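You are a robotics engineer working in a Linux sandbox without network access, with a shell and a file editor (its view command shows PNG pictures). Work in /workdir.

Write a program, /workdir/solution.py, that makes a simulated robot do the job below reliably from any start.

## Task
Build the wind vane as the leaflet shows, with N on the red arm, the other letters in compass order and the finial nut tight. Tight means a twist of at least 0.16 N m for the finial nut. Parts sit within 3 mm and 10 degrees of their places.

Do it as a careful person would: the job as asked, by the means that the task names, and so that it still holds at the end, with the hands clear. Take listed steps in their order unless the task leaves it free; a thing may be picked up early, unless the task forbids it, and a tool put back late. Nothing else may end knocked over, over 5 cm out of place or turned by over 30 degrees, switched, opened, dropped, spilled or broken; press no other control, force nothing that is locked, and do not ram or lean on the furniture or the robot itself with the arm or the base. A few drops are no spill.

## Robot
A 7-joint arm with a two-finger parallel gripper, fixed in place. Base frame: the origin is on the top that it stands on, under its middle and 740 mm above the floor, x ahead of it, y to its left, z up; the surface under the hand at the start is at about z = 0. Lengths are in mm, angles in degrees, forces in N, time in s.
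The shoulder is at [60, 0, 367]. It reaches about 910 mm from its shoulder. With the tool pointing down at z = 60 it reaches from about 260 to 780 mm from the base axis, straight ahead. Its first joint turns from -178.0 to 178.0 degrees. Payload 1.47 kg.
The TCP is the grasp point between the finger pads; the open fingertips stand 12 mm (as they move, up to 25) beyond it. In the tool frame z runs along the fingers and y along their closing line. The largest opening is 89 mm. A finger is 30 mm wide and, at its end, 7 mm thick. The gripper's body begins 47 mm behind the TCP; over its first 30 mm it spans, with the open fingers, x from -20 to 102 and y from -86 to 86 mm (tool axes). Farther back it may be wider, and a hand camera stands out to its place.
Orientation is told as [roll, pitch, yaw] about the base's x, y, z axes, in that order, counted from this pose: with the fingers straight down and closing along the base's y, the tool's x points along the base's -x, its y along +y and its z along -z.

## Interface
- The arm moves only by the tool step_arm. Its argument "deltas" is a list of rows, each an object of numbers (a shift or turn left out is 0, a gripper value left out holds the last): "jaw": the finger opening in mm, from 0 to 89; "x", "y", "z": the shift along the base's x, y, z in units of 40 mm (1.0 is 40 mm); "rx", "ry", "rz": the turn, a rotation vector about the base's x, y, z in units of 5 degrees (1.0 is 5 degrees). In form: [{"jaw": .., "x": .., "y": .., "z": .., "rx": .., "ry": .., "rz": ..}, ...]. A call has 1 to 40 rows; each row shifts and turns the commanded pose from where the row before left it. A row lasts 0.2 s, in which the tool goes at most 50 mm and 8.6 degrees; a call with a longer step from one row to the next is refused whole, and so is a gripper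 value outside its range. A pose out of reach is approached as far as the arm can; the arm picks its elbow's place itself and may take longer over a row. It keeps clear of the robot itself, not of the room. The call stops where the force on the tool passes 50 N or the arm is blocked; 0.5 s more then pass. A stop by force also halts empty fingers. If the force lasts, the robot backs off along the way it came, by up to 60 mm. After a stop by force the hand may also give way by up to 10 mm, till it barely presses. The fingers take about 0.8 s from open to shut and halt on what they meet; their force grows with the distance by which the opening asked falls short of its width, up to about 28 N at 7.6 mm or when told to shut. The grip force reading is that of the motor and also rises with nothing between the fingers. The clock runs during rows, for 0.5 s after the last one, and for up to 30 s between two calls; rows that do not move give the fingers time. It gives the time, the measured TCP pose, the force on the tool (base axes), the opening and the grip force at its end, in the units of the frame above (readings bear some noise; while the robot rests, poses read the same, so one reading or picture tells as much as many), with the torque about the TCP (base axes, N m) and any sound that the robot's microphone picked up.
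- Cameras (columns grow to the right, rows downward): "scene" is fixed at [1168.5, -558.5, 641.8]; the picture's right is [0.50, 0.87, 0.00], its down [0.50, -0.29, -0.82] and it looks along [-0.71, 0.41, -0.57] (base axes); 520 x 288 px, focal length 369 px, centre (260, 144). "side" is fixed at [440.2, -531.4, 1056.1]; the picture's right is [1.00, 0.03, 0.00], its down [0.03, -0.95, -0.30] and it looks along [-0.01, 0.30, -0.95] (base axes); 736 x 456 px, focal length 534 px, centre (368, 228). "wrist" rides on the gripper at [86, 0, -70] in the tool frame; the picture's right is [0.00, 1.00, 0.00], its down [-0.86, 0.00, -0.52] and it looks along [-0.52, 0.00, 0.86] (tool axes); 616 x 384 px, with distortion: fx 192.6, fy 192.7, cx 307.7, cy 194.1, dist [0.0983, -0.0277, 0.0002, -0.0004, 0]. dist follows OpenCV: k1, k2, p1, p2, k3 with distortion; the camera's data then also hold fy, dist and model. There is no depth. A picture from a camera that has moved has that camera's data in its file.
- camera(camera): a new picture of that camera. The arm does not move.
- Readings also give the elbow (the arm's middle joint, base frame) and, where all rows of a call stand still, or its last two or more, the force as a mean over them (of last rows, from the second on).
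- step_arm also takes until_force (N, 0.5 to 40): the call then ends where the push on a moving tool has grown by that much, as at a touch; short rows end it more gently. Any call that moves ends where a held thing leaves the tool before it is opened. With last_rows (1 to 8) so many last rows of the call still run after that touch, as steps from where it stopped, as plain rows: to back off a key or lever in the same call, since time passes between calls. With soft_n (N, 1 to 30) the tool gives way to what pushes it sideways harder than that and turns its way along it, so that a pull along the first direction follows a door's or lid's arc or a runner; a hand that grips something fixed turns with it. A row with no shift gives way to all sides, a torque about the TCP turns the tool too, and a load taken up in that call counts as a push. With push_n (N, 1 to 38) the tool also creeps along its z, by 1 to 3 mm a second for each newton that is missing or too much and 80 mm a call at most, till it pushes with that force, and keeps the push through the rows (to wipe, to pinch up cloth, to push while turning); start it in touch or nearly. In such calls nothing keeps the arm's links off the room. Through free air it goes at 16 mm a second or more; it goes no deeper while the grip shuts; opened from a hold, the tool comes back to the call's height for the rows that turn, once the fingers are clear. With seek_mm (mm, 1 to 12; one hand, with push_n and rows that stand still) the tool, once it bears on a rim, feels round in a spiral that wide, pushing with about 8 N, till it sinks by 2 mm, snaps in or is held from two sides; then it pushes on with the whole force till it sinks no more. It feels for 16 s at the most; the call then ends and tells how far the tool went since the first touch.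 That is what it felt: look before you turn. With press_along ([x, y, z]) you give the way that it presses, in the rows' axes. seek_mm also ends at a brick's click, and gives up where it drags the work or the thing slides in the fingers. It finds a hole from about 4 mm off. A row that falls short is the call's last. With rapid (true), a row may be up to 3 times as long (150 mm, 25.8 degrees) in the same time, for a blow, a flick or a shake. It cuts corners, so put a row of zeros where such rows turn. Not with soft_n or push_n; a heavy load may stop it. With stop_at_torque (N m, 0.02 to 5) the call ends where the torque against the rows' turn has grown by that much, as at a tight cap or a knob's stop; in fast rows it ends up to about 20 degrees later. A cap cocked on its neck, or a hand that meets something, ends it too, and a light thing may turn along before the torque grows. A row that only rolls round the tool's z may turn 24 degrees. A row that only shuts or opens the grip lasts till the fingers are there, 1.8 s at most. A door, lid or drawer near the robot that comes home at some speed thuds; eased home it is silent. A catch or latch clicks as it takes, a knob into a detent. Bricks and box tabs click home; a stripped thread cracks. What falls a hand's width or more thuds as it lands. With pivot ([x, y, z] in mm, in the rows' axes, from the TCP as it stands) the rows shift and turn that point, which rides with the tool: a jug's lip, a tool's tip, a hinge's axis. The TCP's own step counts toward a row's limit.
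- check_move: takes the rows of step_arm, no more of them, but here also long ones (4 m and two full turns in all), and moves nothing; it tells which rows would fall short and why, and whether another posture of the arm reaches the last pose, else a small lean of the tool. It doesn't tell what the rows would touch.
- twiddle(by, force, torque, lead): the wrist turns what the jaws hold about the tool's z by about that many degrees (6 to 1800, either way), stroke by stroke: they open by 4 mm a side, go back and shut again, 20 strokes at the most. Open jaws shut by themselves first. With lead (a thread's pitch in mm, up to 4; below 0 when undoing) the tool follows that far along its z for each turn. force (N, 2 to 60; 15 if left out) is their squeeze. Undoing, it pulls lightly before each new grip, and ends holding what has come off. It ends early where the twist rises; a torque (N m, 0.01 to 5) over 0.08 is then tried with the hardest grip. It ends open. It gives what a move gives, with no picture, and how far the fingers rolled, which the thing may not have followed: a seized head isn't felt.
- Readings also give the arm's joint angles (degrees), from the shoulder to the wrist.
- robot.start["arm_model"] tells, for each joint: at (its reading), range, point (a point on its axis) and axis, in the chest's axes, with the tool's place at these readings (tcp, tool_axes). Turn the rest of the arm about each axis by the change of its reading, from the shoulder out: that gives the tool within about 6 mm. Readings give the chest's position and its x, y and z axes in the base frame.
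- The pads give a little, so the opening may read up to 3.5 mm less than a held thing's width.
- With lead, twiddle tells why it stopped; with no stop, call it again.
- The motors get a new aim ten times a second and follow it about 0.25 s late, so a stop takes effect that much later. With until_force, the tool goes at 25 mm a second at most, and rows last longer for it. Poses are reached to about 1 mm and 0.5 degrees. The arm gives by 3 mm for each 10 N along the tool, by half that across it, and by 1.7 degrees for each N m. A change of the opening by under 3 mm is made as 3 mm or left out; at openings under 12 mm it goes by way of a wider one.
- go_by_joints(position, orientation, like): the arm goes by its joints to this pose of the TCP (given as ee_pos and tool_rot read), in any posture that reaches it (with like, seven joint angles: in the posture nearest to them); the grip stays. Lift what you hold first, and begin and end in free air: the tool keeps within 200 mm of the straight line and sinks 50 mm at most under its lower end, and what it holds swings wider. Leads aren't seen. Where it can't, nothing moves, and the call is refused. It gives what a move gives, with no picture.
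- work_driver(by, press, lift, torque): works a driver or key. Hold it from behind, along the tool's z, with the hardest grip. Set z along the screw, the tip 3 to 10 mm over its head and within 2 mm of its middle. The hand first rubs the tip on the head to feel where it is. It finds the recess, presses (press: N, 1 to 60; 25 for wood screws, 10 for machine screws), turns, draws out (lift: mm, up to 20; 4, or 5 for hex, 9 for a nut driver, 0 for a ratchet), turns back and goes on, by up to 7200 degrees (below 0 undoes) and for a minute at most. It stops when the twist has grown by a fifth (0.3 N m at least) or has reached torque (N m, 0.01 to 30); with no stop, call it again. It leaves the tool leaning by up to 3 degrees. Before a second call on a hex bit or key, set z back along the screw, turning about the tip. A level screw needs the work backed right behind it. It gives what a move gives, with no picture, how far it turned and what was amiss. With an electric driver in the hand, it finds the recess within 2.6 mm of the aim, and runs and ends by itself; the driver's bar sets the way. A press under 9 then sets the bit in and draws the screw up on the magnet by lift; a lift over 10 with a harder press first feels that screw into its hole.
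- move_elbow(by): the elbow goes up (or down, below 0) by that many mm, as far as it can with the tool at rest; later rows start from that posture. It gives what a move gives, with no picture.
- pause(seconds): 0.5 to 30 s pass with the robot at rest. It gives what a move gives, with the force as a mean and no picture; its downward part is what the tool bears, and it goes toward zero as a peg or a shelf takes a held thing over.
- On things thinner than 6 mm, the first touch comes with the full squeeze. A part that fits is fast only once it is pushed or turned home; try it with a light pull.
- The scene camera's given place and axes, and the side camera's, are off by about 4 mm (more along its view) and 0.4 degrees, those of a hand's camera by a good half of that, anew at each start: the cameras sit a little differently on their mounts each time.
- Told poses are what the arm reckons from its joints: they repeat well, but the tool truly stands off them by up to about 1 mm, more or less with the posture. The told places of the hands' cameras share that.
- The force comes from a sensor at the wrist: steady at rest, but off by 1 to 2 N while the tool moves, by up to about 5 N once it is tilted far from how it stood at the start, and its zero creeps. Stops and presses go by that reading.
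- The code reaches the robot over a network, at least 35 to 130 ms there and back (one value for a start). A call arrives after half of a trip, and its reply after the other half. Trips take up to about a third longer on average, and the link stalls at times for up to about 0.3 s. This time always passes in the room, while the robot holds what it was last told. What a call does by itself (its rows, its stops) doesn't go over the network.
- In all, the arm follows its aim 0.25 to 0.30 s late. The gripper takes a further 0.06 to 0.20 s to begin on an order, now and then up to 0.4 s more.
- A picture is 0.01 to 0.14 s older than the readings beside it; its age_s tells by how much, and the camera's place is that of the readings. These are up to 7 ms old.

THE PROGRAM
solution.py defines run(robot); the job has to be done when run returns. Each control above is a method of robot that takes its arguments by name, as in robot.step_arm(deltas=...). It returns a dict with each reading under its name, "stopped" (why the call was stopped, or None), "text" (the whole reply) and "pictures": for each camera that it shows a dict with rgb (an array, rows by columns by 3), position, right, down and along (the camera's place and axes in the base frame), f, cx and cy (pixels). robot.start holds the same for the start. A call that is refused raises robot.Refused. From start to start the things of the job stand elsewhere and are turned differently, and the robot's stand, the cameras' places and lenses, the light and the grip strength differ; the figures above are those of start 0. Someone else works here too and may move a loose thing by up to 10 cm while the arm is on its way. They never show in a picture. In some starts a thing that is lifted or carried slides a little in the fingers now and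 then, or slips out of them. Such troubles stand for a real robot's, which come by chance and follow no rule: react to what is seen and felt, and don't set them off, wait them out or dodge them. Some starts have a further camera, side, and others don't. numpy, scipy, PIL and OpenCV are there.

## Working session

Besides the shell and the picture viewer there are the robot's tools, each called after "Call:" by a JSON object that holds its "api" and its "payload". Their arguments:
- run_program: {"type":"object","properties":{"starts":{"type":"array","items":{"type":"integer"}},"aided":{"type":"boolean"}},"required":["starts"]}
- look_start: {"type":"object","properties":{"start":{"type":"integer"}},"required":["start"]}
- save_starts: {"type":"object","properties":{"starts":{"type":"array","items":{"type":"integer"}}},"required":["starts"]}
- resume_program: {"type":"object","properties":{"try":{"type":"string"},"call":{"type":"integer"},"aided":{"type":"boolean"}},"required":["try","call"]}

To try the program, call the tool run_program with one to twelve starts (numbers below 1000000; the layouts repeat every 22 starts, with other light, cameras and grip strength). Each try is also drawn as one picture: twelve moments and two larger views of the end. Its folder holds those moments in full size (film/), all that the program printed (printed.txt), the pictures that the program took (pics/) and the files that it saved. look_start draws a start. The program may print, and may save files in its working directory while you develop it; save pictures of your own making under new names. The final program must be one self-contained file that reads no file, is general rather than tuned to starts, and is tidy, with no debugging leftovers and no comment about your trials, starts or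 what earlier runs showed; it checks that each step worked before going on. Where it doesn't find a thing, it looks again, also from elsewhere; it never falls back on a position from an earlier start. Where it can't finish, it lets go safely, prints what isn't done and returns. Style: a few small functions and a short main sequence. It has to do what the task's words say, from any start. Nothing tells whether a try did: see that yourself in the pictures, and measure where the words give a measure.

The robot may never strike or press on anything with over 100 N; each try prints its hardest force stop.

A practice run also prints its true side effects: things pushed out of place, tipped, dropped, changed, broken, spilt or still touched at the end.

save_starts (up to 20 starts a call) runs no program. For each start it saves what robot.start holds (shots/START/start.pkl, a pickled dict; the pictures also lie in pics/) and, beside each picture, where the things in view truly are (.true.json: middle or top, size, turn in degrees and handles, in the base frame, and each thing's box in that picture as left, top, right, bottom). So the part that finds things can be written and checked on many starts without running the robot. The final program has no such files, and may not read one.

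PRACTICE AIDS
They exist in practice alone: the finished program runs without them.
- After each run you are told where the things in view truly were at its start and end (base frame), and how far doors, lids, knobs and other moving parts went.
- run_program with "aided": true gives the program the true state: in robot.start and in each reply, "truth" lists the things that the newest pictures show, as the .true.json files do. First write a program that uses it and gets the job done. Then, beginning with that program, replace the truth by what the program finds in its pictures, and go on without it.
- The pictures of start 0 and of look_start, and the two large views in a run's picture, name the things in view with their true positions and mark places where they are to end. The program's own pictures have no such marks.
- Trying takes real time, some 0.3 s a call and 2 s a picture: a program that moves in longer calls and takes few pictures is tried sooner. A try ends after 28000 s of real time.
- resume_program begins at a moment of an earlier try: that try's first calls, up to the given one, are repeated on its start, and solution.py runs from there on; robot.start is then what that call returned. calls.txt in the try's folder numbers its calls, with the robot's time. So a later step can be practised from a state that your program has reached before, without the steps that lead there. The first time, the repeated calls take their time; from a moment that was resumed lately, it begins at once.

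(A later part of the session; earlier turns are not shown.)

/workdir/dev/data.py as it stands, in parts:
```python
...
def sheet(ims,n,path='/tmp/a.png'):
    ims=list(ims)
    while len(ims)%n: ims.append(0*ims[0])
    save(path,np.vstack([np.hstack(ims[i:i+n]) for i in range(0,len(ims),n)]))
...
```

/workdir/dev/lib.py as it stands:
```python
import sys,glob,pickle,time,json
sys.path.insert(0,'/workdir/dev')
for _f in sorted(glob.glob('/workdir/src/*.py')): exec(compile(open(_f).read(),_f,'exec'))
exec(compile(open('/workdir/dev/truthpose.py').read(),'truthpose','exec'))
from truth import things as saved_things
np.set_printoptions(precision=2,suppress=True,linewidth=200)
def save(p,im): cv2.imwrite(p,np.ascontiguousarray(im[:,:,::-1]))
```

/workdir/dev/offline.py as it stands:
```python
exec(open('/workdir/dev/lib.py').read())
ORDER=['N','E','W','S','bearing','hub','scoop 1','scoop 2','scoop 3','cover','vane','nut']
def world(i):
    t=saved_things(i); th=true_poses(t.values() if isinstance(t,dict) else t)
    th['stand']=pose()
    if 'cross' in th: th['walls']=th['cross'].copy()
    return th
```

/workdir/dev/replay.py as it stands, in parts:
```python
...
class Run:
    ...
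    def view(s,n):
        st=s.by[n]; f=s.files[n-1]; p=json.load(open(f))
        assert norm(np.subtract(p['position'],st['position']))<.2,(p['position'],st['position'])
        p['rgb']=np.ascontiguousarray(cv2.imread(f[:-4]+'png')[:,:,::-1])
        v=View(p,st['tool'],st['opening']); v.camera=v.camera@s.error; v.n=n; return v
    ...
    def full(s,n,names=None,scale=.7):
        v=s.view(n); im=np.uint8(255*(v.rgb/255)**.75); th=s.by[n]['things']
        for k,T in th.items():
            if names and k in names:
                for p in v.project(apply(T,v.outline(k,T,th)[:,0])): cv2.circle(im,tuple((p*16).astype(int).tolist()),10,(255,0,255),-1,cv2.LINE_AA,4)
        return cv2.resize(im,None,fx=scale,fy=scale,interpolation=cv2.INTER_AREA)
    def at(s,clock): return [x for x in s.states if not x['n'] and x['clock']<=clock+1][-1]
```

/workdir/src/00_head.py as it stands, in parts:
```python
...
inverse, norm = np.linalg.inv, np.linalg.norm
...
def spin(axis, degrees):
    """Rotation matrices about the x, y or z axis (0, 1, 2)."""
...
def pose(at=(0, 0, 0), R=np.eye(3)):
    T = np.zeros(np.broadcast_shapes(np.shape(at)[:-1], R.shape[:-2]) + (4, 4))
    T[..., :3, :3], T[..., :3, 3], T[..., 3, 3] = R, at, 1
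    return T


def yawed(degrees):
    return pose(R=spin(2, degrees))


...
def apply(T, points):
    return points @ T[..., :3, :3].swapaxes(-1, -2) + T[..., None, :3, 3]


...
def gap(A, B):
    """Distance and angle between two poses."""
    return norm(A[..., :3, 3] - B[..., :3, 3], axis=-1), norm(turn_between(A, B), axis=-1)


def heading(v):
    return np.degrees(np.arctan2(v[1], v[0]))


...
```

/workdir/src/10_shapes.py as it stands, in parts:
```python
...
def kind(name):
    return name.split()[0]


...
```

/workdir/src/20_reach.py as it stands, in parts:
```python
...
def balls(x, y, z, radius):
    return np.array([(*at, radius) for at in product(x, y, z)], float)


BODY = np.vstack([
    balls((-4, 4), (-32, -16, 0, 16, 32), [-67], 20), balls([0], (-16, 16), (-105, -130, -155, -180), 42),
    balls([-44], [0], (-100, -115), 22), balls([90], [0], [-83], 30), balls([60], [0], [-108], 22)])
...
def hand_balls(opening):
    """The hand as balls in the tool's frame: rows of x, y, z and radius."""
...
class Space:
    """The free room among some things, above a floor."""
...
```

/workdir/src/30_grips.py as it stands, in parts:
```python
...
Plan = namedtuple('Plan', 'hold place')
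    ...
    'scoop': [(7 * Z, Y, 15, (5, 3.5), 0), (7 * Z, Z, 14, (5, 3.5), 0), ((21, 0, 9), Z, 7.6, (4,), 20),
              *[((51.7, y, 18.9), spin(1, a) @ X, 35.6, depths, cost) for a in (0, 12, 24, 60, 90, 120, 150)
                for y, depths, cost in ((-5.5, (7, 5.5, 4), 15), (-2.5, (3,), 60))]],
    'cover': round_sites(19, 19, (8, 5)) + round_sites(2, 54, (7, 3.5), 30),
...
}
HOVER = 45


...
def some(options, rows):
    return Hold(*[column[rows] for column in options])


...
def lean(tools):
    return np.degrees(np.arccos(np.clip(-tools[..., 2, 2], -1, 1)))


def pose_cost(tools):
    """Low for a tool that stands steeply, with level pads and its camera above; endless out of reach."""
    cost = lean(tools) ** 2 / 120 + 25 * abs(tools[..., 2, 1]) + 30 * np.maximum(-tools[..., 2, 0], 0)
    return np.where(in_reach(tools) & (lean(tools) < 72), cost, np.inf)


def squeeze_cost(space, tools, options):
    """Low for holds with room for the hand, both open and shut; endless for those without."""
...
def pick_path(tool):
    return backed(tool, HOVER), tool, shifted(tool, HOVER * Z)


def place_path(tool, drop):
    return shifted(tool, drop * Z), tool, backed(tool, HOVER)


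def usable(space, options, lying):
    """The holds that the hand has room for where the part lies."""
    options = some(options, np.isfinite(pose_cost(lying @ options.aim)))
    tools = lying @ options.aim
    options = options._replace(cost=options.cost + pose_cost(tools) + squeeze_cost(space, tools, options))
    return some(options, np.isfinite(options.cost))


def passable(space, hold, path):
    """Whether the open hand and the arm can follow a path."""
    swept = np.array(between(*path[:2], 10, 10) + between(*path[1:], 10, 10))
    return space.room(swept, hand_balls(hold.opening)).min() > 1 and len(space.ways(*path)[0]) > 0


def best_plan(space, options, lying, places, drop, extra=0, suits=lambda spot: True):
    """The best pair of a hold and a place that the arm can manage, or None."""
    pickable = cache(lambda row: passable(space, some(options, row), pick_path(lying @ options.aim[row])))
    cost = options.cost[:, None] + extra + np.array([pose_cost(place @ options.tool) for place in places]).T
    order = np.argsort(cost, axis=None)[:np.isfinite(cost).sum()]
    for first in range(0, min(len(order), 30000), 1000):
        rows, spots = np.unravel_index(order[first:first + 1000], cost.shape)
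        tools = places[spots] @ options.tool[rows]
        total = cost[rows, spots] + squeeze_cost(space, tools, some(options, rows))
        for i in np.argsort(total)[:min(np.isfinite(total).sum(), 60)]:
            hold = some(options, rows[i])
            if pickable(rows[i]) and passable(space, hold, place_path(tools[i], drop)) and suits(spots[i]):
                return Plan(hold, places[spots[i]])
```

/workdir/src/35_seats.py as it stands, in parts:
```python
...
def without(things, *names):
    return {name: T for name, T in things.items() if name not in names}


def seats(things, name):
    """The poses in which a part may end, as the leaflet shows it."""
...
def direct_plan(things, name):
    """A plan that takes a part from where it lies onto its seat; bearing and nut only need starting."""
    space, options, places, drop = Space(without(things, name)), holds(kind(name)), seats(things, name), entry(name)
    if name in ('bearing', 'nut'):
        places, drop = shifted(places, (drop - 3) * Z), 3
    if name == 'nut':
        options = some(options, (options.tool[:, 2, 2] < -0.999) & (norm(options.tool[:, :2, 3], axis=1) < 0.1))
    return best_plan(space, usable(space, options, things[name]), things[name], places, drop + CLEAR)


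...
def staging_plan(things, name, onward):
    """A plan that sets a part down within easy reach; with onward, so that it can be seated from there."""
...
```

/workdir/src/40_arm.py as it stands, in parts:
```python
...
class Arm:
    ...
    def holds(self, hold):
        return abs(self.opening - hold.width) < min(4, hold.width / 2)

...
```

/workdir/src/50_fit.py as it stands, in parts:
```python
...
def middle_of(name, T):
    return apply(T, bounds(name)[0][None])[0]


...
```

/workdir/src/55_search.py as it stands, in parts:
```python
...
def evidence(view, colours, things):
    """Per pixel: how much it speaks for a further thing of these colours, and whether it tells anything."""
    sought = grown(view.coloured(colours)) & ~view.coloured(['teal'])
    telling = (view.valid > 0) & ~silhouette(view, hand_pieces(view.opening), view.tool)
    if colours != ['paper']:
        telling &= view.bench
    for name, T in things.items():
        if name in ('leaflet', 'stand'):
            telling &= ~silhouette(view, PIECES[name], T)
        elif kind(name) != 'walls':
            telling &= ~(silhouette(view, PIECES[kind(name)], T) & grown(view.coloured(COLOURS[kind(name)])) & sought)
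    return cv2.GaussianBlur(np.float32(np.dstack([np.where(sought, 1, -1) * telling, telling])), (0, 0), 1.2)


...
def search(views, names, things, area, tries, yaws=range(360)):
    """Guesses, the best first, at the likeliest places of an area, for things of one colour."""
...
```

View /tmp/a.png

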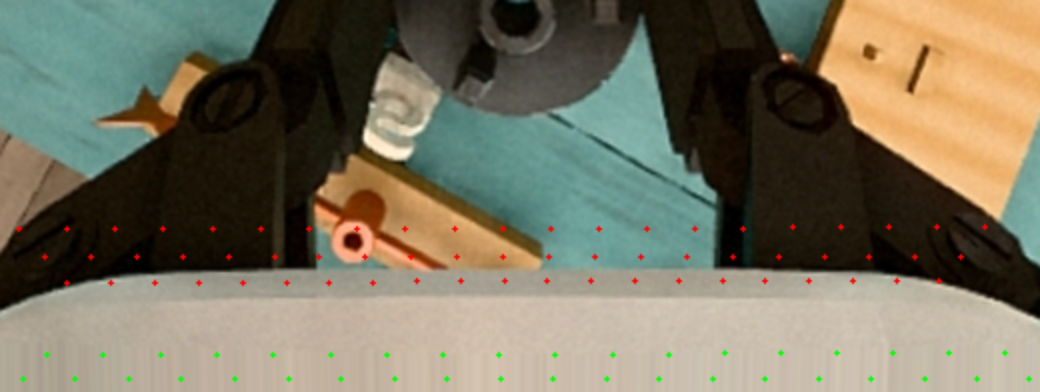

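```bash
cd /workdir && cat > /tmp/a.py <<'E'
exec(open('/workdir/dev/replay.py').read())
R=Run('025_start18')
for s in R.states:
    if not s['n'] and s['clock']>600 and s['clock']<1060: print(s['clock'],s['name'],[(k,middle_of(k,T).round(),T[2,:3].round(1)) for k,T in s['things'].items() if kind(k)=='scoop'])
sheet([R.full(n,['scoop 2','scoop 3'],.55) for n in (79,80,106,107)],2)
E
python /tmp/a.py; grep -m1 discovered runs/025_start18/log.txt | cut -c200-700
```

```text
656.5 scoop 1 [('scoop 1', array([571., 281.,   8.]), array([ 0., -1.,  0.])), ('scoop 2', array([746., 296.,   8.]), array([ 0. , -1. , -0.1])), ('scoop 3', array([711., 179.,  10.]), array([-0., -1., -0.]))]
721.4 scoop 2 [('scoop 2', array([746., 296.,   8.]), array([ 0. , -1. , -0.1])), ('scoop 3', array([711., 179.,  10.]), array([-0., -1., -0.])), ('scoop 1', array([387., 180.,  84.]), array([-0.1, -0. ,  1. ]))]
808.2 scoop 2 [('scoop 3', array([711., 179.,  10.]), array([-0., -1., -0.])), ('scoop 1', array([387., 180.,  84.]), array([-0.1,  0. ,  1. ]))]
857.2 scoop 2 [('scoop 1', array([387., 180.,  84.]), array([-0.1,  0. ,  1. ])), ('scoop 2', array([684., 211.,   8.]), array([ 0., -1.,  0.]))]
1012.2 scoop 2 [('scoop 1', array([386., 182.,  85.]), array([-0.1, -0. ,  1. ])), ('scoop 3', array([388., 217.,  19.]), array([ 0.3, -0.9,  0. ]))]
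 scoop 1 err[ 1.1  1.2 -0.6][-1. -1.  0.] | scoop 2 err[ 0.9 -0.2 -0.9][-4. -0. -0.] | scoop 3 err[ 26.7 -31.5   1.1][ -8.   6. 166.] | cover err[1.9 1.6 0.3]0.0 | E err[ 0.8  0.2 -0.1][ 0. -0.  0.] | S err[ 0.  -0.1 -0.1][ 0. -0.  0.] | hub err[ 0.9  0.1 -0.3][0. 1.] | W err[ 0.9 -2.8 12. ][-0. -0.  8.] | bearing err[ 0.3 -0.1 -0.1]0.0 |
```

View /tmp/a.png

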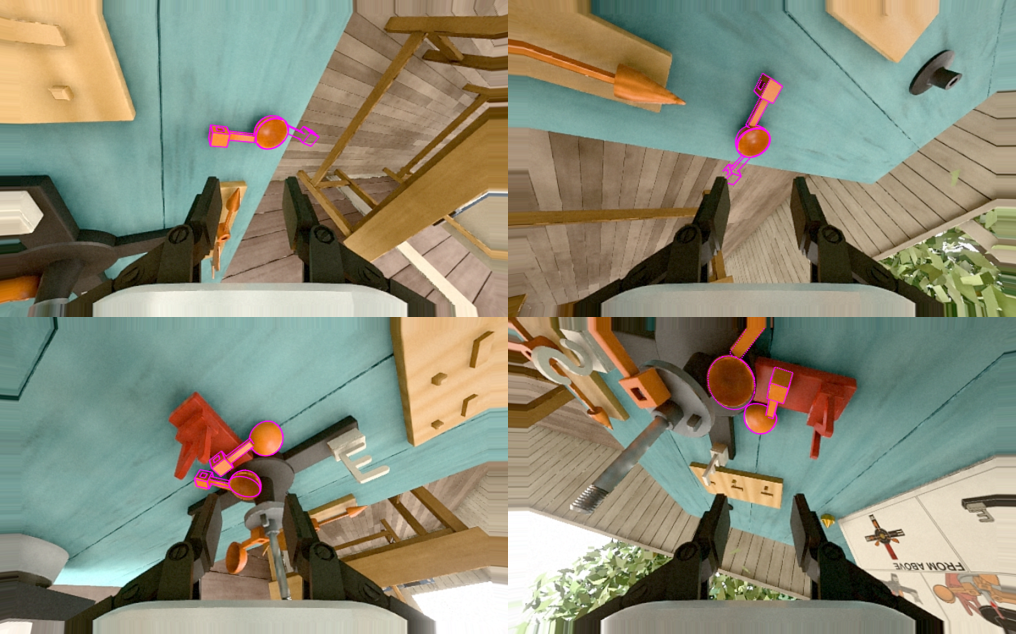

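```bash
cd /workdir && python - <<'E'
p='src/20_reach.py'; s=open(p).read()
s=s.replace("""    balls((-4, 4), (-32, -16, 0, 16, 32), [-67], 20), balls""","""    balls((-16, 16), range(-32, 33, 8), [-49], 6), balls((-4, 4), (-32, -16, 0, 16, 32), [-65], 20),
    balls""")
open(p,'w').write(s)
E
cat > /tmp/a.py <<'E'
exec(open('/workdir/dev/replay.py').read())
R=Run('025_start18'); th=R.at(722)['things']
name='scoop 2'
sp=Space(without(th,name)); op=usable(sp,holds('scoop'),th[name]); P=seats(th,name)
print(len(holds('scoop').cost),len(op.cost))
for place in P:
  tools=place@op.tool; pc=pose_cost(tools); ok=np.isfinite(pc); o=some(op,ok); tools=tools[ok]; sc=squeeze_cost(sp,tools,o); tot=o.cost+pc[ok]+sc
  print('place',place[:3,3],ok.sum(),np.isfinite(sc).sum())
  for i in np.argsort(o.cost+pc[ok])[:16]:
    h=some(o,i); c=apply(inverse(h.tool),np.array([[51.7,-5.8,18.9]]))[0]
    B=hand_balls(h.opening); cc=apply(tools[i],B[:,:3]); d=np.minimum(sp.tree.query(cc)[0],cc[:,2])-B[:,3]
    print('  w%.0f a%.0f cup in tool %s pick lean %.0f camup %.1f place lean %.0f cost %.0f squeeze %.0f'%(h.width,np.degrees(np.arctan2(-h.tool[2,1],h.tool[0,1]))%180,c,lean(th[name]@h.tool),(th[name]@h.tool)[2,0],lean(tools[i]),h.cost+pc[ok][i],sc[i]),B[d.argmin()],d.min().round(1),passable(sp,h,pick_path(th[name]@h.tool)),passable(sp,h,place_path(tools[i],21)))
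E
python /tmp/a.py
```

```text
8930 393
place [432.5  219.72  68.17] 18 18
  w36 a120 cup in tool [-9.81  0.   17.46] pick lean 44 camup 0.7 place lean 72 cost 118 squeeze 0 [  0.    43.8  -32.63  15.  ] 14.9 True True
  w36 a120 cup in tool [-9.77  0.   17.5 ] pick lean 54 camup 0.8 place lean 68 cost 120 squeeze 0 [  0.    43.8  -32.63  15.  ] 7.7 True True
  w36 a120 cup in tool [-12.31   0.    17.46] pick lean 44 camup 0.7 place lean 72 cost 120 squeeze 0 [  0.    43.8  -32.63  15.  ] 17.1 True True
  w36 a120 cup in tool [-9.81  0.   18.96] pick lean 44 camup 0.7 place lean 72 cost 121 squeeze 0 [  0.    43.8  -32.63  15.  ] 15.5 True True
  w36 a120 cup in tool [-12.27   0.    17.5 ] pick lean 54 camup 0.8 place lean 68 cost 122 squeeze 0 [  0.    43.8  -32.63  15.  ] 10.0 True True
  w36 a120 cup in tool [-9.77  0.   19.  ] pick lean 54 camup 0.8 place lean 68 cost 123 squeeze 0 [  0.    43.8  -32.63  15.  ] 8.2 True True
  w36 a120 cup in tool [-12.31   0.    18.96] pick lean 44 camup 0.7 place lean 72 cost 123 squeeze 0 [  0.    43.8  -32.63  15.  ] 17.7 True True
  w36 a120 cup in tool [-9.81  0.   20.46] pick lean 44 camup 0.7 place lean 72 cost 124 squeeze 0 [  0.    43.8  -32.63  15.  ] 16.2 True True
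  w36 a120 cup in tool [-12.27   0.    19.  ] pick lean 54 camup 0.8 place lean 68 cost 125 squeeze 0 [  0.    43.8  -32.63  15.  ] 10.5 True True
  w36 a120 cup in tool [-9.77  0.   20.5 ] pick lean 54 camup 0.8 place lean 68 cost 126 squeeze 0 [  0.    43.8  -32.63  15.  ] 8.8 True True
  w36 a120 cup in tool [-12.31   0.    20.46] pick lean 44 camup 0.7 place lean 72 cost 126 squeeze 0 [ 12.5   27.3  -10.13   3.5 ] 18.2 True True
  w36 a120 cup in tool [-12.24   0.    17.54] pick lean 64 camup 0.9 place lean 65 cost 127 squeeze 13 [  0.    43.8  -32.63  15.  ] 2.4 True True
  w36 a120 cup in tool [-12.27   0.    20.5 ] pick lean 54 camup 0.8 place lean 68 cost 128 squeeze 0 [  0.    43.8  -32.63  15.  ] 11.1 True True
  w36 a120 cup in tool [-12.24   0.    19.04] pick lean 64 camup 0.9 place lean 65 cost 130 squeeze 12 [  0.    43.8  -32.63  15.  ] 2.7 True True
  w36 a120 cup in tool [-12.24   0.    20.54] pick lean 64 camup 0.9 place lean 65 cost 133 squeeze 10 [  0.    43.8  -32.63  15.  ] 2.9 True True
  w36 a120 cup in tool [-7.88  0.   19.16] pick lean 44 camup 0.7 place lean 72 cost 163 squeeze 0 [  0.    43.8  -32.63  15.  ] 13.9 True True
place [445.04 191.18  67.93] 18 0
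  w36 a120 cup in tool [-9.81  0.   17.46] pick lean 44 camup 0.7 place lean 71 cost 117 squeeze inf [   0.   16. -105.   42.] 2.9 True False
  w36 a120 cup in tool [-9.77  0.   17.5 ] pick lean 54 camup 0.8 place lean 67 cost 119 squeeze inf [   0.   16. -105.   42.] -5.7 True False
  w36 a120 cup in tool [-12.31   0.    17.46] pick lean 44 camup 0.7 place lean 71 cost 119 squeeze inf [   0.   16. -105.   42.] 2.2 True False
  w36 a120 cup in tool [-9.81  0.   18.96] pick lean 44 camup 0.7 place lean 71 cost 120 squeeze inf [   0.   16. -105.   42.] 2.7 True False
  w36 a120 cup in tool [-12.27   0.    17.5 ] pick lean 54 camup 0.8 place lean 67 cost 121 squeeze inf [   0.   16. -105.   42.] -4.3 True False
  w36 a120 cup in tool [-9.77  0.   19.  ] pick lean 54 camup 0.8 place lean 67 cost 122 squeeze inf [   0.   16. -105.   42.] -5.1 True False
  w36 a120 cup in tool [-12.31   0.    18.96] pick lean 44 camup 0.7 place lean 71 cost 122 squeeze inf [   0.   16. -105.   42.] 2.1 True False
  w36 a120 cup in tool [-9.81  0.   20.46] pick lean 44 camup 0.7 place lean 71 cost 123 squeeze inf [  0.    57.66 -61.63  15.  ] 1.7 True False
  w36 a120 cup in tool [-12.27   0.    19.  ] pick lean 54 camup 0.8 place lean 67 cost 124 squeeze inf [   0.   16. -105.   42.] -3.8 True False
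  w36 a120 cup in tool [-9.77  0.   20.5 ] pick lean 54 camup 0.8 place lean 67 cost 125 squeeze inf [   0.   16. -105.   42.] -4.6 True False
  w36 a120 cup in tool [-12.31   0.    20.46] pick lean 44 camup 0.7 place lean 71 cost 125 squeeze inf [   0.   16. -105.   42.] 2.0 True False
  w36 a120 cup in tool [-12.24   0.    17.54] pick lean 64 camup 0.9 place lean 64 cost 126 squeeze inf [   0.   16. -105.   42.] -12.8 True False
  w36 a120 cup in tool [-12.27   0.    20.5 ] pick lean 54 camup 0.8 place lean 67 cost 127 squeeze inf [   0.   16. -105.   42.] -3.2 True False
  w36 a120 cup in tool [-12.24   0.    19.04] pick lean 64 camup 0.9 place lean 64 cost 129 squeeze inf [   0.   16. -105.   42.] -12.3 True False
  w36 a120 cup in tool [-12.24   0.    20.54] pick lean 64 camup 0.9 place lean 64 cost 132 squeeze inf [   0.   16. -105.   42.] -11.7 True False
  w36 a120 cup in tool [-7.88  0.   19.16] pick lean 44 camup 0.7 place lean 71 cost 162 squeeze inf [  0.    57.66 -61.63  15.  ] 2.7 True False
```

```bash
cd /workdir && cat > /tmp/a.py <<'E'
exec(open('/workdir/dev/replay.py').read())
R=Run('025_start18'); th=dict(R.at(722)['things']); th.pop('scoop 3'); th.pop('scoop 1')
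name='scoop 2'
T0=th[name]
for yaw in (0,90,180,270):
  th[name]=pose((420,-60,T0[2,3]),spin(2,yaw)@T0[:3,:3])
  sp=Space(without(th,name)); op=usable(sp,holds('scoop'),th[name]); P=seats(th,name)
  print('YAW',yaw,len(op.cost))
  for place in P:
    tools=place@op.tool; pc=pose_cost(tools); ok=np.isfinite(pc); o=some(op,ok); tools=tools[ok]; sc=squeeze_cost(sp,tools,o); tot=o.cost+pc[ok]+sc
    print(' place',place[:3,3],ok.sum(),np.isfinite(sc).sum())
    for i in np.argsort(tot)[:2]:
      h=some(o,i); c=apply(inverse(h.tool),np.array([[51.7,-5.8,18.9]]))[0]
      B=hand_balls(h.opening); cc=apply(tools[i],B[:,:3]); d=np.minimum(sp.tree.query(cc)[0],cc[:,2])-B[:,3]
      print('  w%.0f a%.0f cup %s pick lean %.0f camup %.1f place lean %.0f cost %.0f squeeze %.0f'%(h.width,np.degrees(np.arctan2(-h.tool[2,1],h.tool[0,1]))%180,c,lean(th[name]@h.tool),(th[name]@h.tool)[2,0],lean(tools[i]),h.cost+pc[ok][i],sc[i]),B[d.argmin()],d.min().round(1),passable(sp,h,pick_path(th[name]@h.tool)),passable(sp,h,place_path(tools[i],21)))
E
python /tmp/a.py
```

```text
YAW 0 1244
 place [432.5  219.72  68.17] 21 17
  w36 a120 cup [-9.77  0.   20.5 ] pick lean 54 camup 0.8 place lean 68 cost 126 squeeze 0 [  0.    43.8  -32.63  15.  ] 8.8 False True
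  w36 a120 cup [-9.77  0.   19.  ] pick lean 54 camup 0.8 place lean 68 cost 127 squeeze 0 [  0.    43.8  -32.63  15.  ] 8.2 False True
 place [414.05 194.59  68.18] 84 65
  w36 a24 cup [ 9.9   0.   17.41] pick lean 22 camup -0.4 place lean 71 cost 95 squeeze 0 [-12.5  -27.3   19.87   3.5 ] 11.0 True False
  w36 a24 cup [12.4   0.   17.41] pick lean 22 camup -0.4 place lean 71 cost 97 squeeze 0 [-12.5  -27.3   19.87   3.5 ] 9.3 True False
 place [445.04 191.18  67.93] 84 17
  w36 a120 cup [-9.77  0.   19.  ] pick lean 54 camup 0.8 place lean 67 cost 126 squeeze 0 [  0.    57.66 -61.63  15.  ] 5.4 False False
  w36 a120 cup [-9.77  0.   20.5 ] pick lean 54 camup 0.8 place lean 67 cost 125 squeeze 3 [  0.    57.66 -61.63  15.  ] 4.3 False False
YAW 90 2037
 place [432.5  219.72  68.17] 212 208
  w36 a0 cup [-0.15  0.   18.93] pick lean 33 camup -0.5 place lean 60 cost 78 squeeze 0 [-12.5  -27.3   19.87   3.5 ] 15.5 True False
  w36 a0 cup [-0.15  0.   20.43] pick lean 33 camup -0.5 place lean 60 cost 79 squeeze 0 [-12.5  -27.3   19.87   3.5 ] 16.1 True False
 place [414.05 194.59  68.18] 431 378
  w36 a0 cup [-0.15  0.   18.93] pick lean 33 camup -0.5 place lean 60 cost 77 squeeze 0 [-12.5  -27.3   19.87   3.5 ] 14.9 True True
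  w36 a0 cup [-0.15  0.   20.43] pick lean 33 camup -0.5 place lean 60 cost 78 squeeze 0 [-12.5  -27.3   19.87   3.5 ] 15.6 True True
 place [445.04 191.18  67.93] 431 272
  w36 a0 cup [-0.15  0.   18.93] pick lean 33 camup -0.5 place lean 60 cost 78 squeeze 0 [-12.5   27.3   19.87   3.5 ] 5.8 True True
  w36 a0 cup [-0.15  0.   20.43] pick lean 33 camup -0.5 place lean 60 cost 78 squeeze 0 [-12.5   27.3   19.87   3.5 ] 5.9 True True
YAW 180 2127
 place [432.5  219.72  68.17] 212 208
  w36 a0 cup [-0.15  0.   18.93] pick lean 33 camup -0.5 place lean 60 cost 78 squeeze 0 [-12.5  -27.3   19.87   3.5 ] 15.5 True False
  w36 a0 cup [-0.15  0.   20.43] pick lean 33 camup -0.5 place lean 60 cost 79 squeeze 0 [-12.5  -27.3   19.87   3.5 ] 16.1 True False
 place [414.05 194.59  68.18] 431 378
  w36 a0 cup [-0.15  0.   18.93] pick lean 33 camup -0.5 place lean 60 cost 77 squeeze 0 [-12.5  -27.3   19.87   3.5 ] 14.9 True True
  w36 a0 cup [-0.15  0.   20.43] pick lean 33 camup -0.5 place lean 60 cost 78 squeeze 0 [-12.5  -27.3   19.87   3.5 ] 15.6 True True
 place [445.04 191.18  67.93] 431 272
  w36 a0 cup [-0.15  0.   18.93] pick lean 33 camup -0.5 place lean 60 cost 78 squeeze 0 [-12.5   27.3   19.87   3.5 ] 5.8 True True
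  w36 a0 cup [-0.15  0.   20.43] pick lean 33 camup -0.5 place lean 60 cost 78 squeeze 0 [-12.5   27.3   19.87   3.5 ] 5.9 True True
YAW 270 2134
 place [432.5  219.72  68.17] 193 193
  w36 a0 cup [-0.15  0.   18.93] pick lean 33 camup -0.5 place lean 60 cost 78 squeeze 0 [-12.5  -27.3   19.87   3.5 ] 15.5 True False
  w36 a0 cup [-0.15  0.   20.43] pick lean 33 camup -0.5 place lean 60 cost 79 squeeze 0 [-12.5  -27.3   19.87   3.5 ] 16.1 True False
 place [414.05 194.59  68.18] 406 360
  w36 a0 cup [-0.15  0.   18.93] pick lean 33 camup -0.5 place lean 60 cost 77 squeeze 0 [-12.5  -27.3   19.87   3.5 ] 14.9 True True
  w36 a0 cup [-0.15  0.   20.43] pick lean 33 camup -0.5 place lean 60 cost 78 squeeze 0 [-12.5  -27.3   19.87   3.5 ] 15.6 True True
 place [445.04 191.18  67.93] 406 262
  w36 a0 cup [-0.15  0.   18.93] pick lean 33 camup -0.5 place lean 60 cost 78 squeeze 0 [-12.5   27.3   19.87   3.5 ] 5.8 True True
  w36 a0 cup [-0.15  0.   20.43] pick lean 33 camup -0.5 place lean 60 cost 78 squeeze 0 [-12.5   27.3   19.87   3.5 ] 5.9 True True
```

```bash
cd /workdir && cat > dev/sub.py <<'E'
import re
def sub(path, old, new):
    p='/workdir/src/'+path; s=open(p).read()
    assert s.count(old)==1, (path, s.count(old), old[:60])
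    open(p,'w').write(s.replace(old,new))
def redef(path, name, new):
    """replace a whole top-level function or method"""
    p='/workdir/src/'+path; s=open(p).read()
    m=re.search(r'^( *)def '+name+r'\(.*?\n(?=\n*(?:\Z|(?!\1 )(?!\n)))', s, re.S|re.M)
    assert m, name
    open(p,'w').write(s[:m.start()]+new.strip('\n')+'\n'+s[m.end():])
E
python - <<'E'
exec(open('/workdir/dev/sub.py').read())
sub('30_grips.py',"""              *[((51.7, y, 18.9), spin(1, a) @ X, 35.6, depths, cost) for a in (0, 12, 24, 60, 90, 120, 150)
                for y, depths, cost in ((-5.5, (7, 5.5, 4), 15), (-2.5, (3,), 60))]],""",
"""              *[((51.7, y, 18.9), spin(1, a) @ X, 35.6, depths, cost + abs(a)) for a in (-60, -30, 0, 12, 24, 60, 90)
                for y, depths, cost in ((-5.5, (7, 5.5, 4), 5), (-2.5, (3,), 65))]],""")
redef('30_grips.py','best_plan','''
def best_plan(space, options, lying, places, drop, extra=0, suits=lambda spot: True):
    """The best pair of a hold and a place that the arm can manage, or None."""
    pickable = cache(lambda row: passable(space, some(options, row), pick_path(lying @ options.aim[row])))
    cost = options.cost[:, None] + extra + np.array([pose_cost(place @ options.tool) for place in places]).T
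    for _ in range(8):
        rows, spots = np.unravel_index(np.argsort(cost, axis=None)[:min(np.isfinite(cost).sum(), 1500)], cost.shape)
        tools = places[spots] @ options.tool[rows]
        total, cost[rows, spots] = cost[rows, spots] + squeeze_cost(space, tools, some(options, rows)), np.inf
        while np.isfinite(total).any():
            i = total.argmin()
            hold, spot = some(options, rows[i]), spots[i]
            alike = np.less(np.transpose(gap(hold.aim, options.aim)), (7, 5)).all(1)
            if not pickable(rows[i]):
                cost[alike] = total[alike[rows]] = np.inf
            elif not passable(space, hold, place_path(tools[i], drop)):
                cost[alike, spot] = total[alike[rows] & (spots == spot)] = np.inf
            elif not suits(spot):
                cost[:, spot] = total[spots == spot] = np.inf
            else:
                return Plan(hold, places[spot])
''')
sub('35_seats.py',"""    if name in ('bearing', 'nut'):
        places, drop""","""    options = some(options, options.cost < FIRM)
    if name in ('bearing', 'nut'):
        places, drop""")
sub('30_grips.py',"HOVER = 45\n","FIRM, HOVER = 62, 45\n")
sub('55_search.py',"telling &= view.bench\n","telling &= view.bench | ~sought\n")
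E
cat > /tmp/g.py <<'E'
exec(open('/workdir/dev/offline.py').read())
for i in range(int(sys.argv[1]),22,2):
    th=world(i); out=[]; t=time.time()
    if 'cross' not in th: print(i,'no cross'); continue
    for name in ORDER:
        if name not in th: out.append(name+':absent'); continue
        p=direct_plan(th,name)
        if p is None:
            t1=time.time(); p=staging_plan(th,name,True)
            out.append(f'{name}:'+(f'STAGE(w{p.hold.width:.0f} c{p.hold.cost:.0f} lean{lean(th[name]@p.hold.aim):.0f} skew{gap(p.hold.aim,p.hold.tool)[1]:.0f} up{p.place[2,:3].round(1)}' if p else 'NONE(')+f' r{norm(th[name][:2,3]):.0f} {time.time()-t1:.0f}s)')
        elif p.hold.cost>75: out.append(f'{name}:(w{p.hold.width:.0f} c{p.hold.cost:.0f} lean{lean(th[name]@p.hold.aim):.0f}/{lean(p.place@p.hold.aim):.0f})')
        s=seats(th,name); th[name]=s[np.argmin(gap(s,p.place)[0])] if p else s[0]
    print(i,f'{time.time()-t:.0f}s',*out,flush=True)
E
export OMP_NUM_THREADS=1; (python /tmp/g.py 0 > /tmp/g0.txt 2>&1 &  python /tmp/g.py 1 > /tmp/g1.txt 2>&1; wait); sort -n /tmp/g0.txt /tmp/g1.txt | sed 's/  */ /g'
```

```text
0 23s scoop 3:NONE( r732 4s) nut:STAGE(w28 c19 lean20 skew0 up[0. 0. 1.] r813 1s)
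1 16s scoop 2:NONE( r313 2s)
2 15s S:STAGE(w25 c53 lean40 skew0 up[0. 0. 1.] r895 1s) scoop 3:NONE( r459 6s)
3 15s scoop 2:NONE( r309 8s) scoop 3:NONE( r637 1s)
4 9s
5 12s scoop 3:NONE( r712 5s)
6 10s E:STAGE(w5 c6 lean10 skew0 up[0. 0. 1.] r193 1s)
7 7s
8 15s scoop 2:NONE( r810 4s) scoop 3:NONE( r788 4s)
9 14s scoop 2:NONE( r378 2s) scoop 3:NONE( r365 5s)
10 12s scoop 3:NONE( r737 4s) nut:STAGE(w28 c19 lean20 skew0 up[0. 0. 1.] r825 1s)
11 26s scoop 1:NONE( r701 17s) scoop 2:NONE( r301 1s)
12 6s
13 11s scoop 3:NONE( r263 3s) nut:STAGE(w28 c19 lean10 skew0 up[0. 0. 1.] r180 1s)
14 7s N:STAGE(w5 c85 lean50 skew18 up[0. 0. 1.] r893 1s)
15 11s scoop 3:NONE( r312 4s)
16 16s scoop 2:NONE( r833 9s) scoop 3:NONE( r783 0s)
17 14s scoop 3:NONE( r738 5s)
18 13s scoop 1:NONE( r685 6s) scoop 2:NONE( r773 0s)
19 no cross
20 8s
21 13s scoop 3:NONE( r793 4s) nut:STAGE(w28 c24 lean30 skew0 up[0. 0. 1.] r845 1s)
```

```bash
cd /workdir && cat > /tmp/a.py <<'E'
exec(open('/workdir/dev/offline.py').read())
H=holds('scoop'); H=some(H,H.cost<FIRM)
cupup=pose(R=spin(1,-4.5)@spin(0,-90)@spin(0,180)); 
T0=world(18)['scoop 1']; 
sp0=Space({'stand':pose()}); easy=pose((450,0,T0[2,3]),T0[:3,:3])
ok=np.zeros(len(H.cost),bool)
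t=easy@H.tool; good=lean(t)<72; ok[good]=np.isfinite(squeeze_cost(sp0,t[good],some(H,good)))
H=some(H,ok&(lean(H.tool)<72)); print(len(H.cost))
A=np.degrees(np.arctan2(-H.tool[:,2,1],H.tool[:,0,1])); A=((A+90)%180-90).round()
import collections
print(collections.Counter(zip(A.tolist(),lean(easy@H.tool).round(-1).tolist(),lean(H.tool).round(-1).tolist(),(H.tool[:,2,0]>0).tolist())))
for i in (18,3,11):
  th=world(i)
  for n in ORDER[:6]: th[n]=seats(th,n)[0]
  th={k:v for k,v in th.items() if k not in ORDER[6:]}
  C=th['cross']; print('layout',i,norm(C[:2,3]))
  for az in range(0,360,30):
    place=pose(C[:3,3],spin(2,heading(C[:3,3])+az))@pose((18,0,68))
    t2=dict(th,hub=place@pose((-18,0,-8))@yawed(-30))
    for k in (1,2): t2[f'scoop {k}']=place@pose((-18,0,0))@yawed(120*k)@pose((18,0,0))
    sp=Space(t2); tools=place@H.tool; c=pose_cost(tools)+squeeze_cost(sp,tools,H)
    res=set(); seen=set()
    for j in np.argsort(c+H.cost)[:np.isfinite(c).sum()]:
        key=(int(A[j]),int(lean(tools[j]).round(-1)),'U' if H.tool[j,2,0]>0 else 'D')
        if key in res: continue
        if passable(sp,some(H,j),place_path(tools[j],21)): res.add(key)
    print(az,np.isfinite(c).sum(),' '.join('%d/%d%s'%k for k in sorted(res)))
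E
python /tmp/a.py
```

```text
342
Counter({(24.0, 20.0, 70.0, True): 21, (24.0, 20.0, 70.0, False): 21, (12.0, 20.0, 70.0, True): 19, (12.0, 20.0, 70.0, False): 19, (24.0, 30.0, 60.0, True): 17, (24.0, 30.0, 60.0, False): 17, (12.0, 30.0, 60.0, True): 16, (12.0, 30.0, 60.0, False): 16, (12.0, 40.0, 50.0, True): 13, (12.0, 40.0, 50.0, False): 13, (24.0, 40.0, 50.0, True): 13, (24.0, 40.0, 50.0, False): 13, (12.0, 50.0, 40.0, False): 12, (24.0, 50.0, 50.0, False): 12, (0.0, 30.0, 60.0, True): 11, (0.0, 50.0, 40.0, False): 11, (0.0, 30.0, 60.0, False): 11, (12.0, 60.0, 30.0, False): 11, (24.0, 60.0, 40.0, False): 11, (0.0, 20.0, 70.0, True): 10, (0.0, 20.0, 70.0, False): 10, (0.0, 40.0, 50.0, True): 9, (0.0, 40.0, 50.0, False): 9, (0.0, 60.0, 30.0, False): 9, (24.0, 70.0, 30.0, False): 8, (12.0, 70.0, 20.0, False): 6, (0.0, 70.0, 20.0, False): 4})
layout 18 479.6133859683234
0 274 0/20D 0/30D 0/40D 0/50D 0/50U 0/60D 0/60U 0/70D 0/70U 12/20D 12/30D 12/40D 12/50D 12/50U 12/60D 12/60U 12/70D 12/70U 24/30D 24/40D 24/50D 24/50U 24/60D 24/60U 24/70U
30 128 0/20D 0/30D 0/40D 0/50D 0/50U 0/60D 0/60U 0/70D 0/70U 12/20D 12/30D 12/40D 12/50D 12/50U 12/60D 12/60U 12/70D 12/70U 24/30D 24/50D 24/50U
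60 184 0/20D 0/30D 0/40D 0/50D 0/50U 12/20D 12/30D 12/40D 12/50D 12/50U 24/30D 24/40D 24/50D
90 175 0/20D 0/30D 0/40D 0/50D 0/50U 12/20D 12/30D 12/40D 12/50D 12/50U 24/30D 24/40D 24/50D
120 286 0/20D 0/30D 0/40D 0/50D 0/50U 0/60D 0/60U 12/20D 12/30D 12/40D 12/50D 12/50U 12/60D 12/60U 24/30D 24/40D 24/50D 24/50U 24/60D 24/60U
150 325 0/20D 0/30D 0/40D 0/50D 0/50U 0/60D 0/60U 0/70D 0/70U 12/20D 12/30D 12/40D 12/50D 12/50U 12/60D 12/60U 12/70D 12/70U 24/30D 24/40D 24/50D 24/50U 24/60D 24/60U 24/70D 24/70U
180 299 0/20D 0/30D 0/40D 0/50D 0/50U 0/60D 0/60U 0/70D 0/70U 12/20D 12/30D 12/40D 12/50D 12/50U 12/60D 12/60U 12/70D 12/70U 24/30D 24/40D 24/50D 24/50U 24/60D 24/60U 24/70U
210 139 0/20D 0/30D 0/40D 0/50D 0/50U 0/60D 0/60U 0/70D 12/20D 12/30D 12/40D 12/50D 12/50U 12/60D 12/70D 24/30D 24/50D 24/50U 24/60D 24/60U 24/70D 24/70U
240 311 0/20D 0/30D 0/40D 0/50D 0/50U 0/60D 0/60U 0/70D 0/70U 12/20D 12/30D 12/40D 12/50D 12/50U 12/60D 12/60U 12/70D 12/70U 24/30D 24/40D 24/50D
270 261 0/20D 0/30D 0/40D 0/50D 0/50U 12/20D 12/30D 12/40D 12/50D 12/50U 12/60D 12/60U 24/30D 24/40D 24/50D 24/50U 24/60U 24/70U
300 273 0/20D 0/30D 0/40D 0/50D 0/50U 0/60D 0/60U 0/70D 0/70U 12/20D 12/30D 12/40D 12/50D 12/50U 12/60D 12/60U 12/70D 12/70U 24/30D 24/40D 24/50D 24/50U 24/60D 24/60U 24/70D 24/70U
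330 321 0/20D 0/30D 0/40D 0/50D 0/50U 0/60D 0/60U 0/70D 0/70U 12/20D 12/30D 12/40D 12/50D 12/50U 12/60D 12/60U 12/70D 12/70U 24/30D 24/40D 24/50D 24/50U 24/60D 24/60U 24/70D 24/70U
layout 3 566.325877918359
0 302 0/20D 0/30D 0/40D 0/50D 0/50U 0/60D 0/60U 12/20D 12/30D 12/40D 12/50D 12/50U 24/30D 24/40D 24/50D
30 44 0/20D 0/30D 0/40D 12/20D 12/30D
60 42 0/20D 0/30D 12/20D 24/30D
90 65 0/20D 0/30D 12/20D 12/30D 24/30D 24/40D
120 140 0/20D 0/30D 0/40D 12/20D 12/30D 12/40D 12/50D 12/50U 24/30D 24/40D 24/50D 24/50U
150 311 0/20D 0/30D 0/40D 0/50D 0/50U 0/60D 0/60U 0/70D 0/70U 12/20D 12/30D 12/40D 12/50D 12/50U 12/60D 12/60U 12/70D 12/70U 24/30D 24/40D 24/50D 24/50U 24/60D 24/60U 24/70D 24/70U
180 269 0/20D 0/30D 0/40D 0/50D 0/50U 0/60D 0/60U 0/70D 0/70U 12/20D 12/30D 12/40D 12/50D 12/50U 12/60D 12/60U 12/70U 24/30D 24/40D 24/50D 24/50U 24/60D 24/60U 24/70U
210 167 0/20D 0/30D 0/40D 0/50D 0/50U 0/60D 0/60U 0/70D 0/70U 12/20D 12/30D 12/40D 12/50D 12/50U 12/60D 12/60U 12/70D 12/70U 24/40D 24/50D 24/50U 24/60D 24/60U 24/70D 24/70U
240 322 0/20D 0/30D 0/40D 0/50D 0/50U 0/60D 0/60U 0/70D 0/70U 12/20D 12/30D 12/40D 12/50D 12/50U 12/60D 12/60U 12/70D 12/70U 24/30D 24/40D 24/50D 24/50U 24/60D 24/60U 24/70D 24/70U
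270 301 0/20D 0/30D 0/40D 0/50D 0/50U 0/60D 0/60U 0/70D 0/70U 12/20D 12/30D 12/40D 12/50D 12/50U 12/60D 12/60U 12/70D 12/70U 24/30D 24/40D 24/50D 24/50U 24/60D 24/60U 24/70U
300 276 0/20D 0/30D 0/40D 0/50D 0/50U 0/60D 0/60U 0/70D 0/70U 12/20D 12/30D 12/40D 12/50D 12/50U 12/60D 12/60U 12/70D 12/70U 24/30D 24/40D 24/50D 24/50U 24/60D 24/60U 24/70D 24/70U
330 325 0/20D 0/30D 0/40D 0/50D 0/50U 0/60D 0/60U 12/20D 12/30D 12/40D 12/50D 12/50U 12/60D 12/60U 24/30D 24/40D 24/50D 24/50U
layout 11 368.91191360540256
0 309 0/20D 0/30D 0/40D 0/50D 0/50U 0/60D 0/60U 0/70D 0/70U 12/20D 12/30D 12/40D 12/50D 12/50U 12/60D 12/60U 12/70D 12/70U 24/30D 24/40D 24/50D 24/50U 24/60D 24/60U 24/70D 24/70U
30 318 0/20D 0/30D 0/40D 0/50D 0/50U 0/60D 0/60U 0/70D 0/70U 12/20D 12/30D 12/40D 12/50D 12/50U 12/60D 12/60U 12/70D 12/70U 24/30D 24/40D 24/50D 24/50U 24/60D 24/60U 24/70D 24/70U
60 283 0/20D 0/30D 0/40D 0/50D 0/50U 0/60D 0/60U 0/70D 0/70U 12/20D 12/30D 12/40D 12/50D 12/50U 12/60D 12/60U 12/70D 12/70U 24/30D 24/40D 24/50D 24/50U 24/60D 24/60U 24/70D 24/70U
90 298 0/20D 0/30D 0/40D 0/50D 0/50U 0/60D 0/60U 0/70U 12/20D 12/30D 12/40D 12/50D 12/50U 12/60D 12/60U 12/70U 24/30D 24/40D 24/50D 24/50U 24/60D 24/60U 24/70D 24/70U
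120 320 0/20D 0/30D 0/40D 0/50D 0/50U 0/60D 0/60U 0/70D 0/70U 12/20D 12/30D 12/40D 12/50D 12/50U 12/60D 12/60U 12/70D 12/70U 24/30D 24/40D 24/50D 24/50U 24/60D 24/60U 24/70D 24/70U
150 285 0/20D 0/30D 0/40D 0/50D 0/50U 0/60D 0/60U 0/70D 0/70U 12/20D 12/30D 12/40D 12/50D 12/50U 12/60D 12/60U 12/70D 12/70U 24/30D 24/40D 24/50D 24/50U 24/60D 24/60U 24/70D 24/70U
180 97 0/20D 0/30D 0/40D 0/50U 12/20D 12/30D 12/40D 24/40D
210 87 0/20D 0/30D 12/20D
240 101 0/20D 24/30D
270 285 0/20D 0/30D 12/20D 12/30D 12/40D 24/30D 24/40D 24/50D 24/50U
300 321 0/20D 0/30D 0/40D 0/50D 0/50U 0/60D 0/60U 0/70D 0/70U 12/20D 12/30D 12/40D 12/50D 12/50U 12/60D 12/60U 12/70D 12/70U 24/30D 24/40D 24/50D 24/50U 24/60D 24/60U 24/70D 24/70U
330 298 0/20D 0/30D 0/40D 0/50D 0/50U 0/60D 0/60U 0/70D 0/70U 12/20D 12/30D 12/40D 12/50D 12/50U 12/60D 12/60U 12/70D 12/70U 24/30D 24/40D 24/50D 24/50U 24/60D 24/60U 24/70D 24/70U
```

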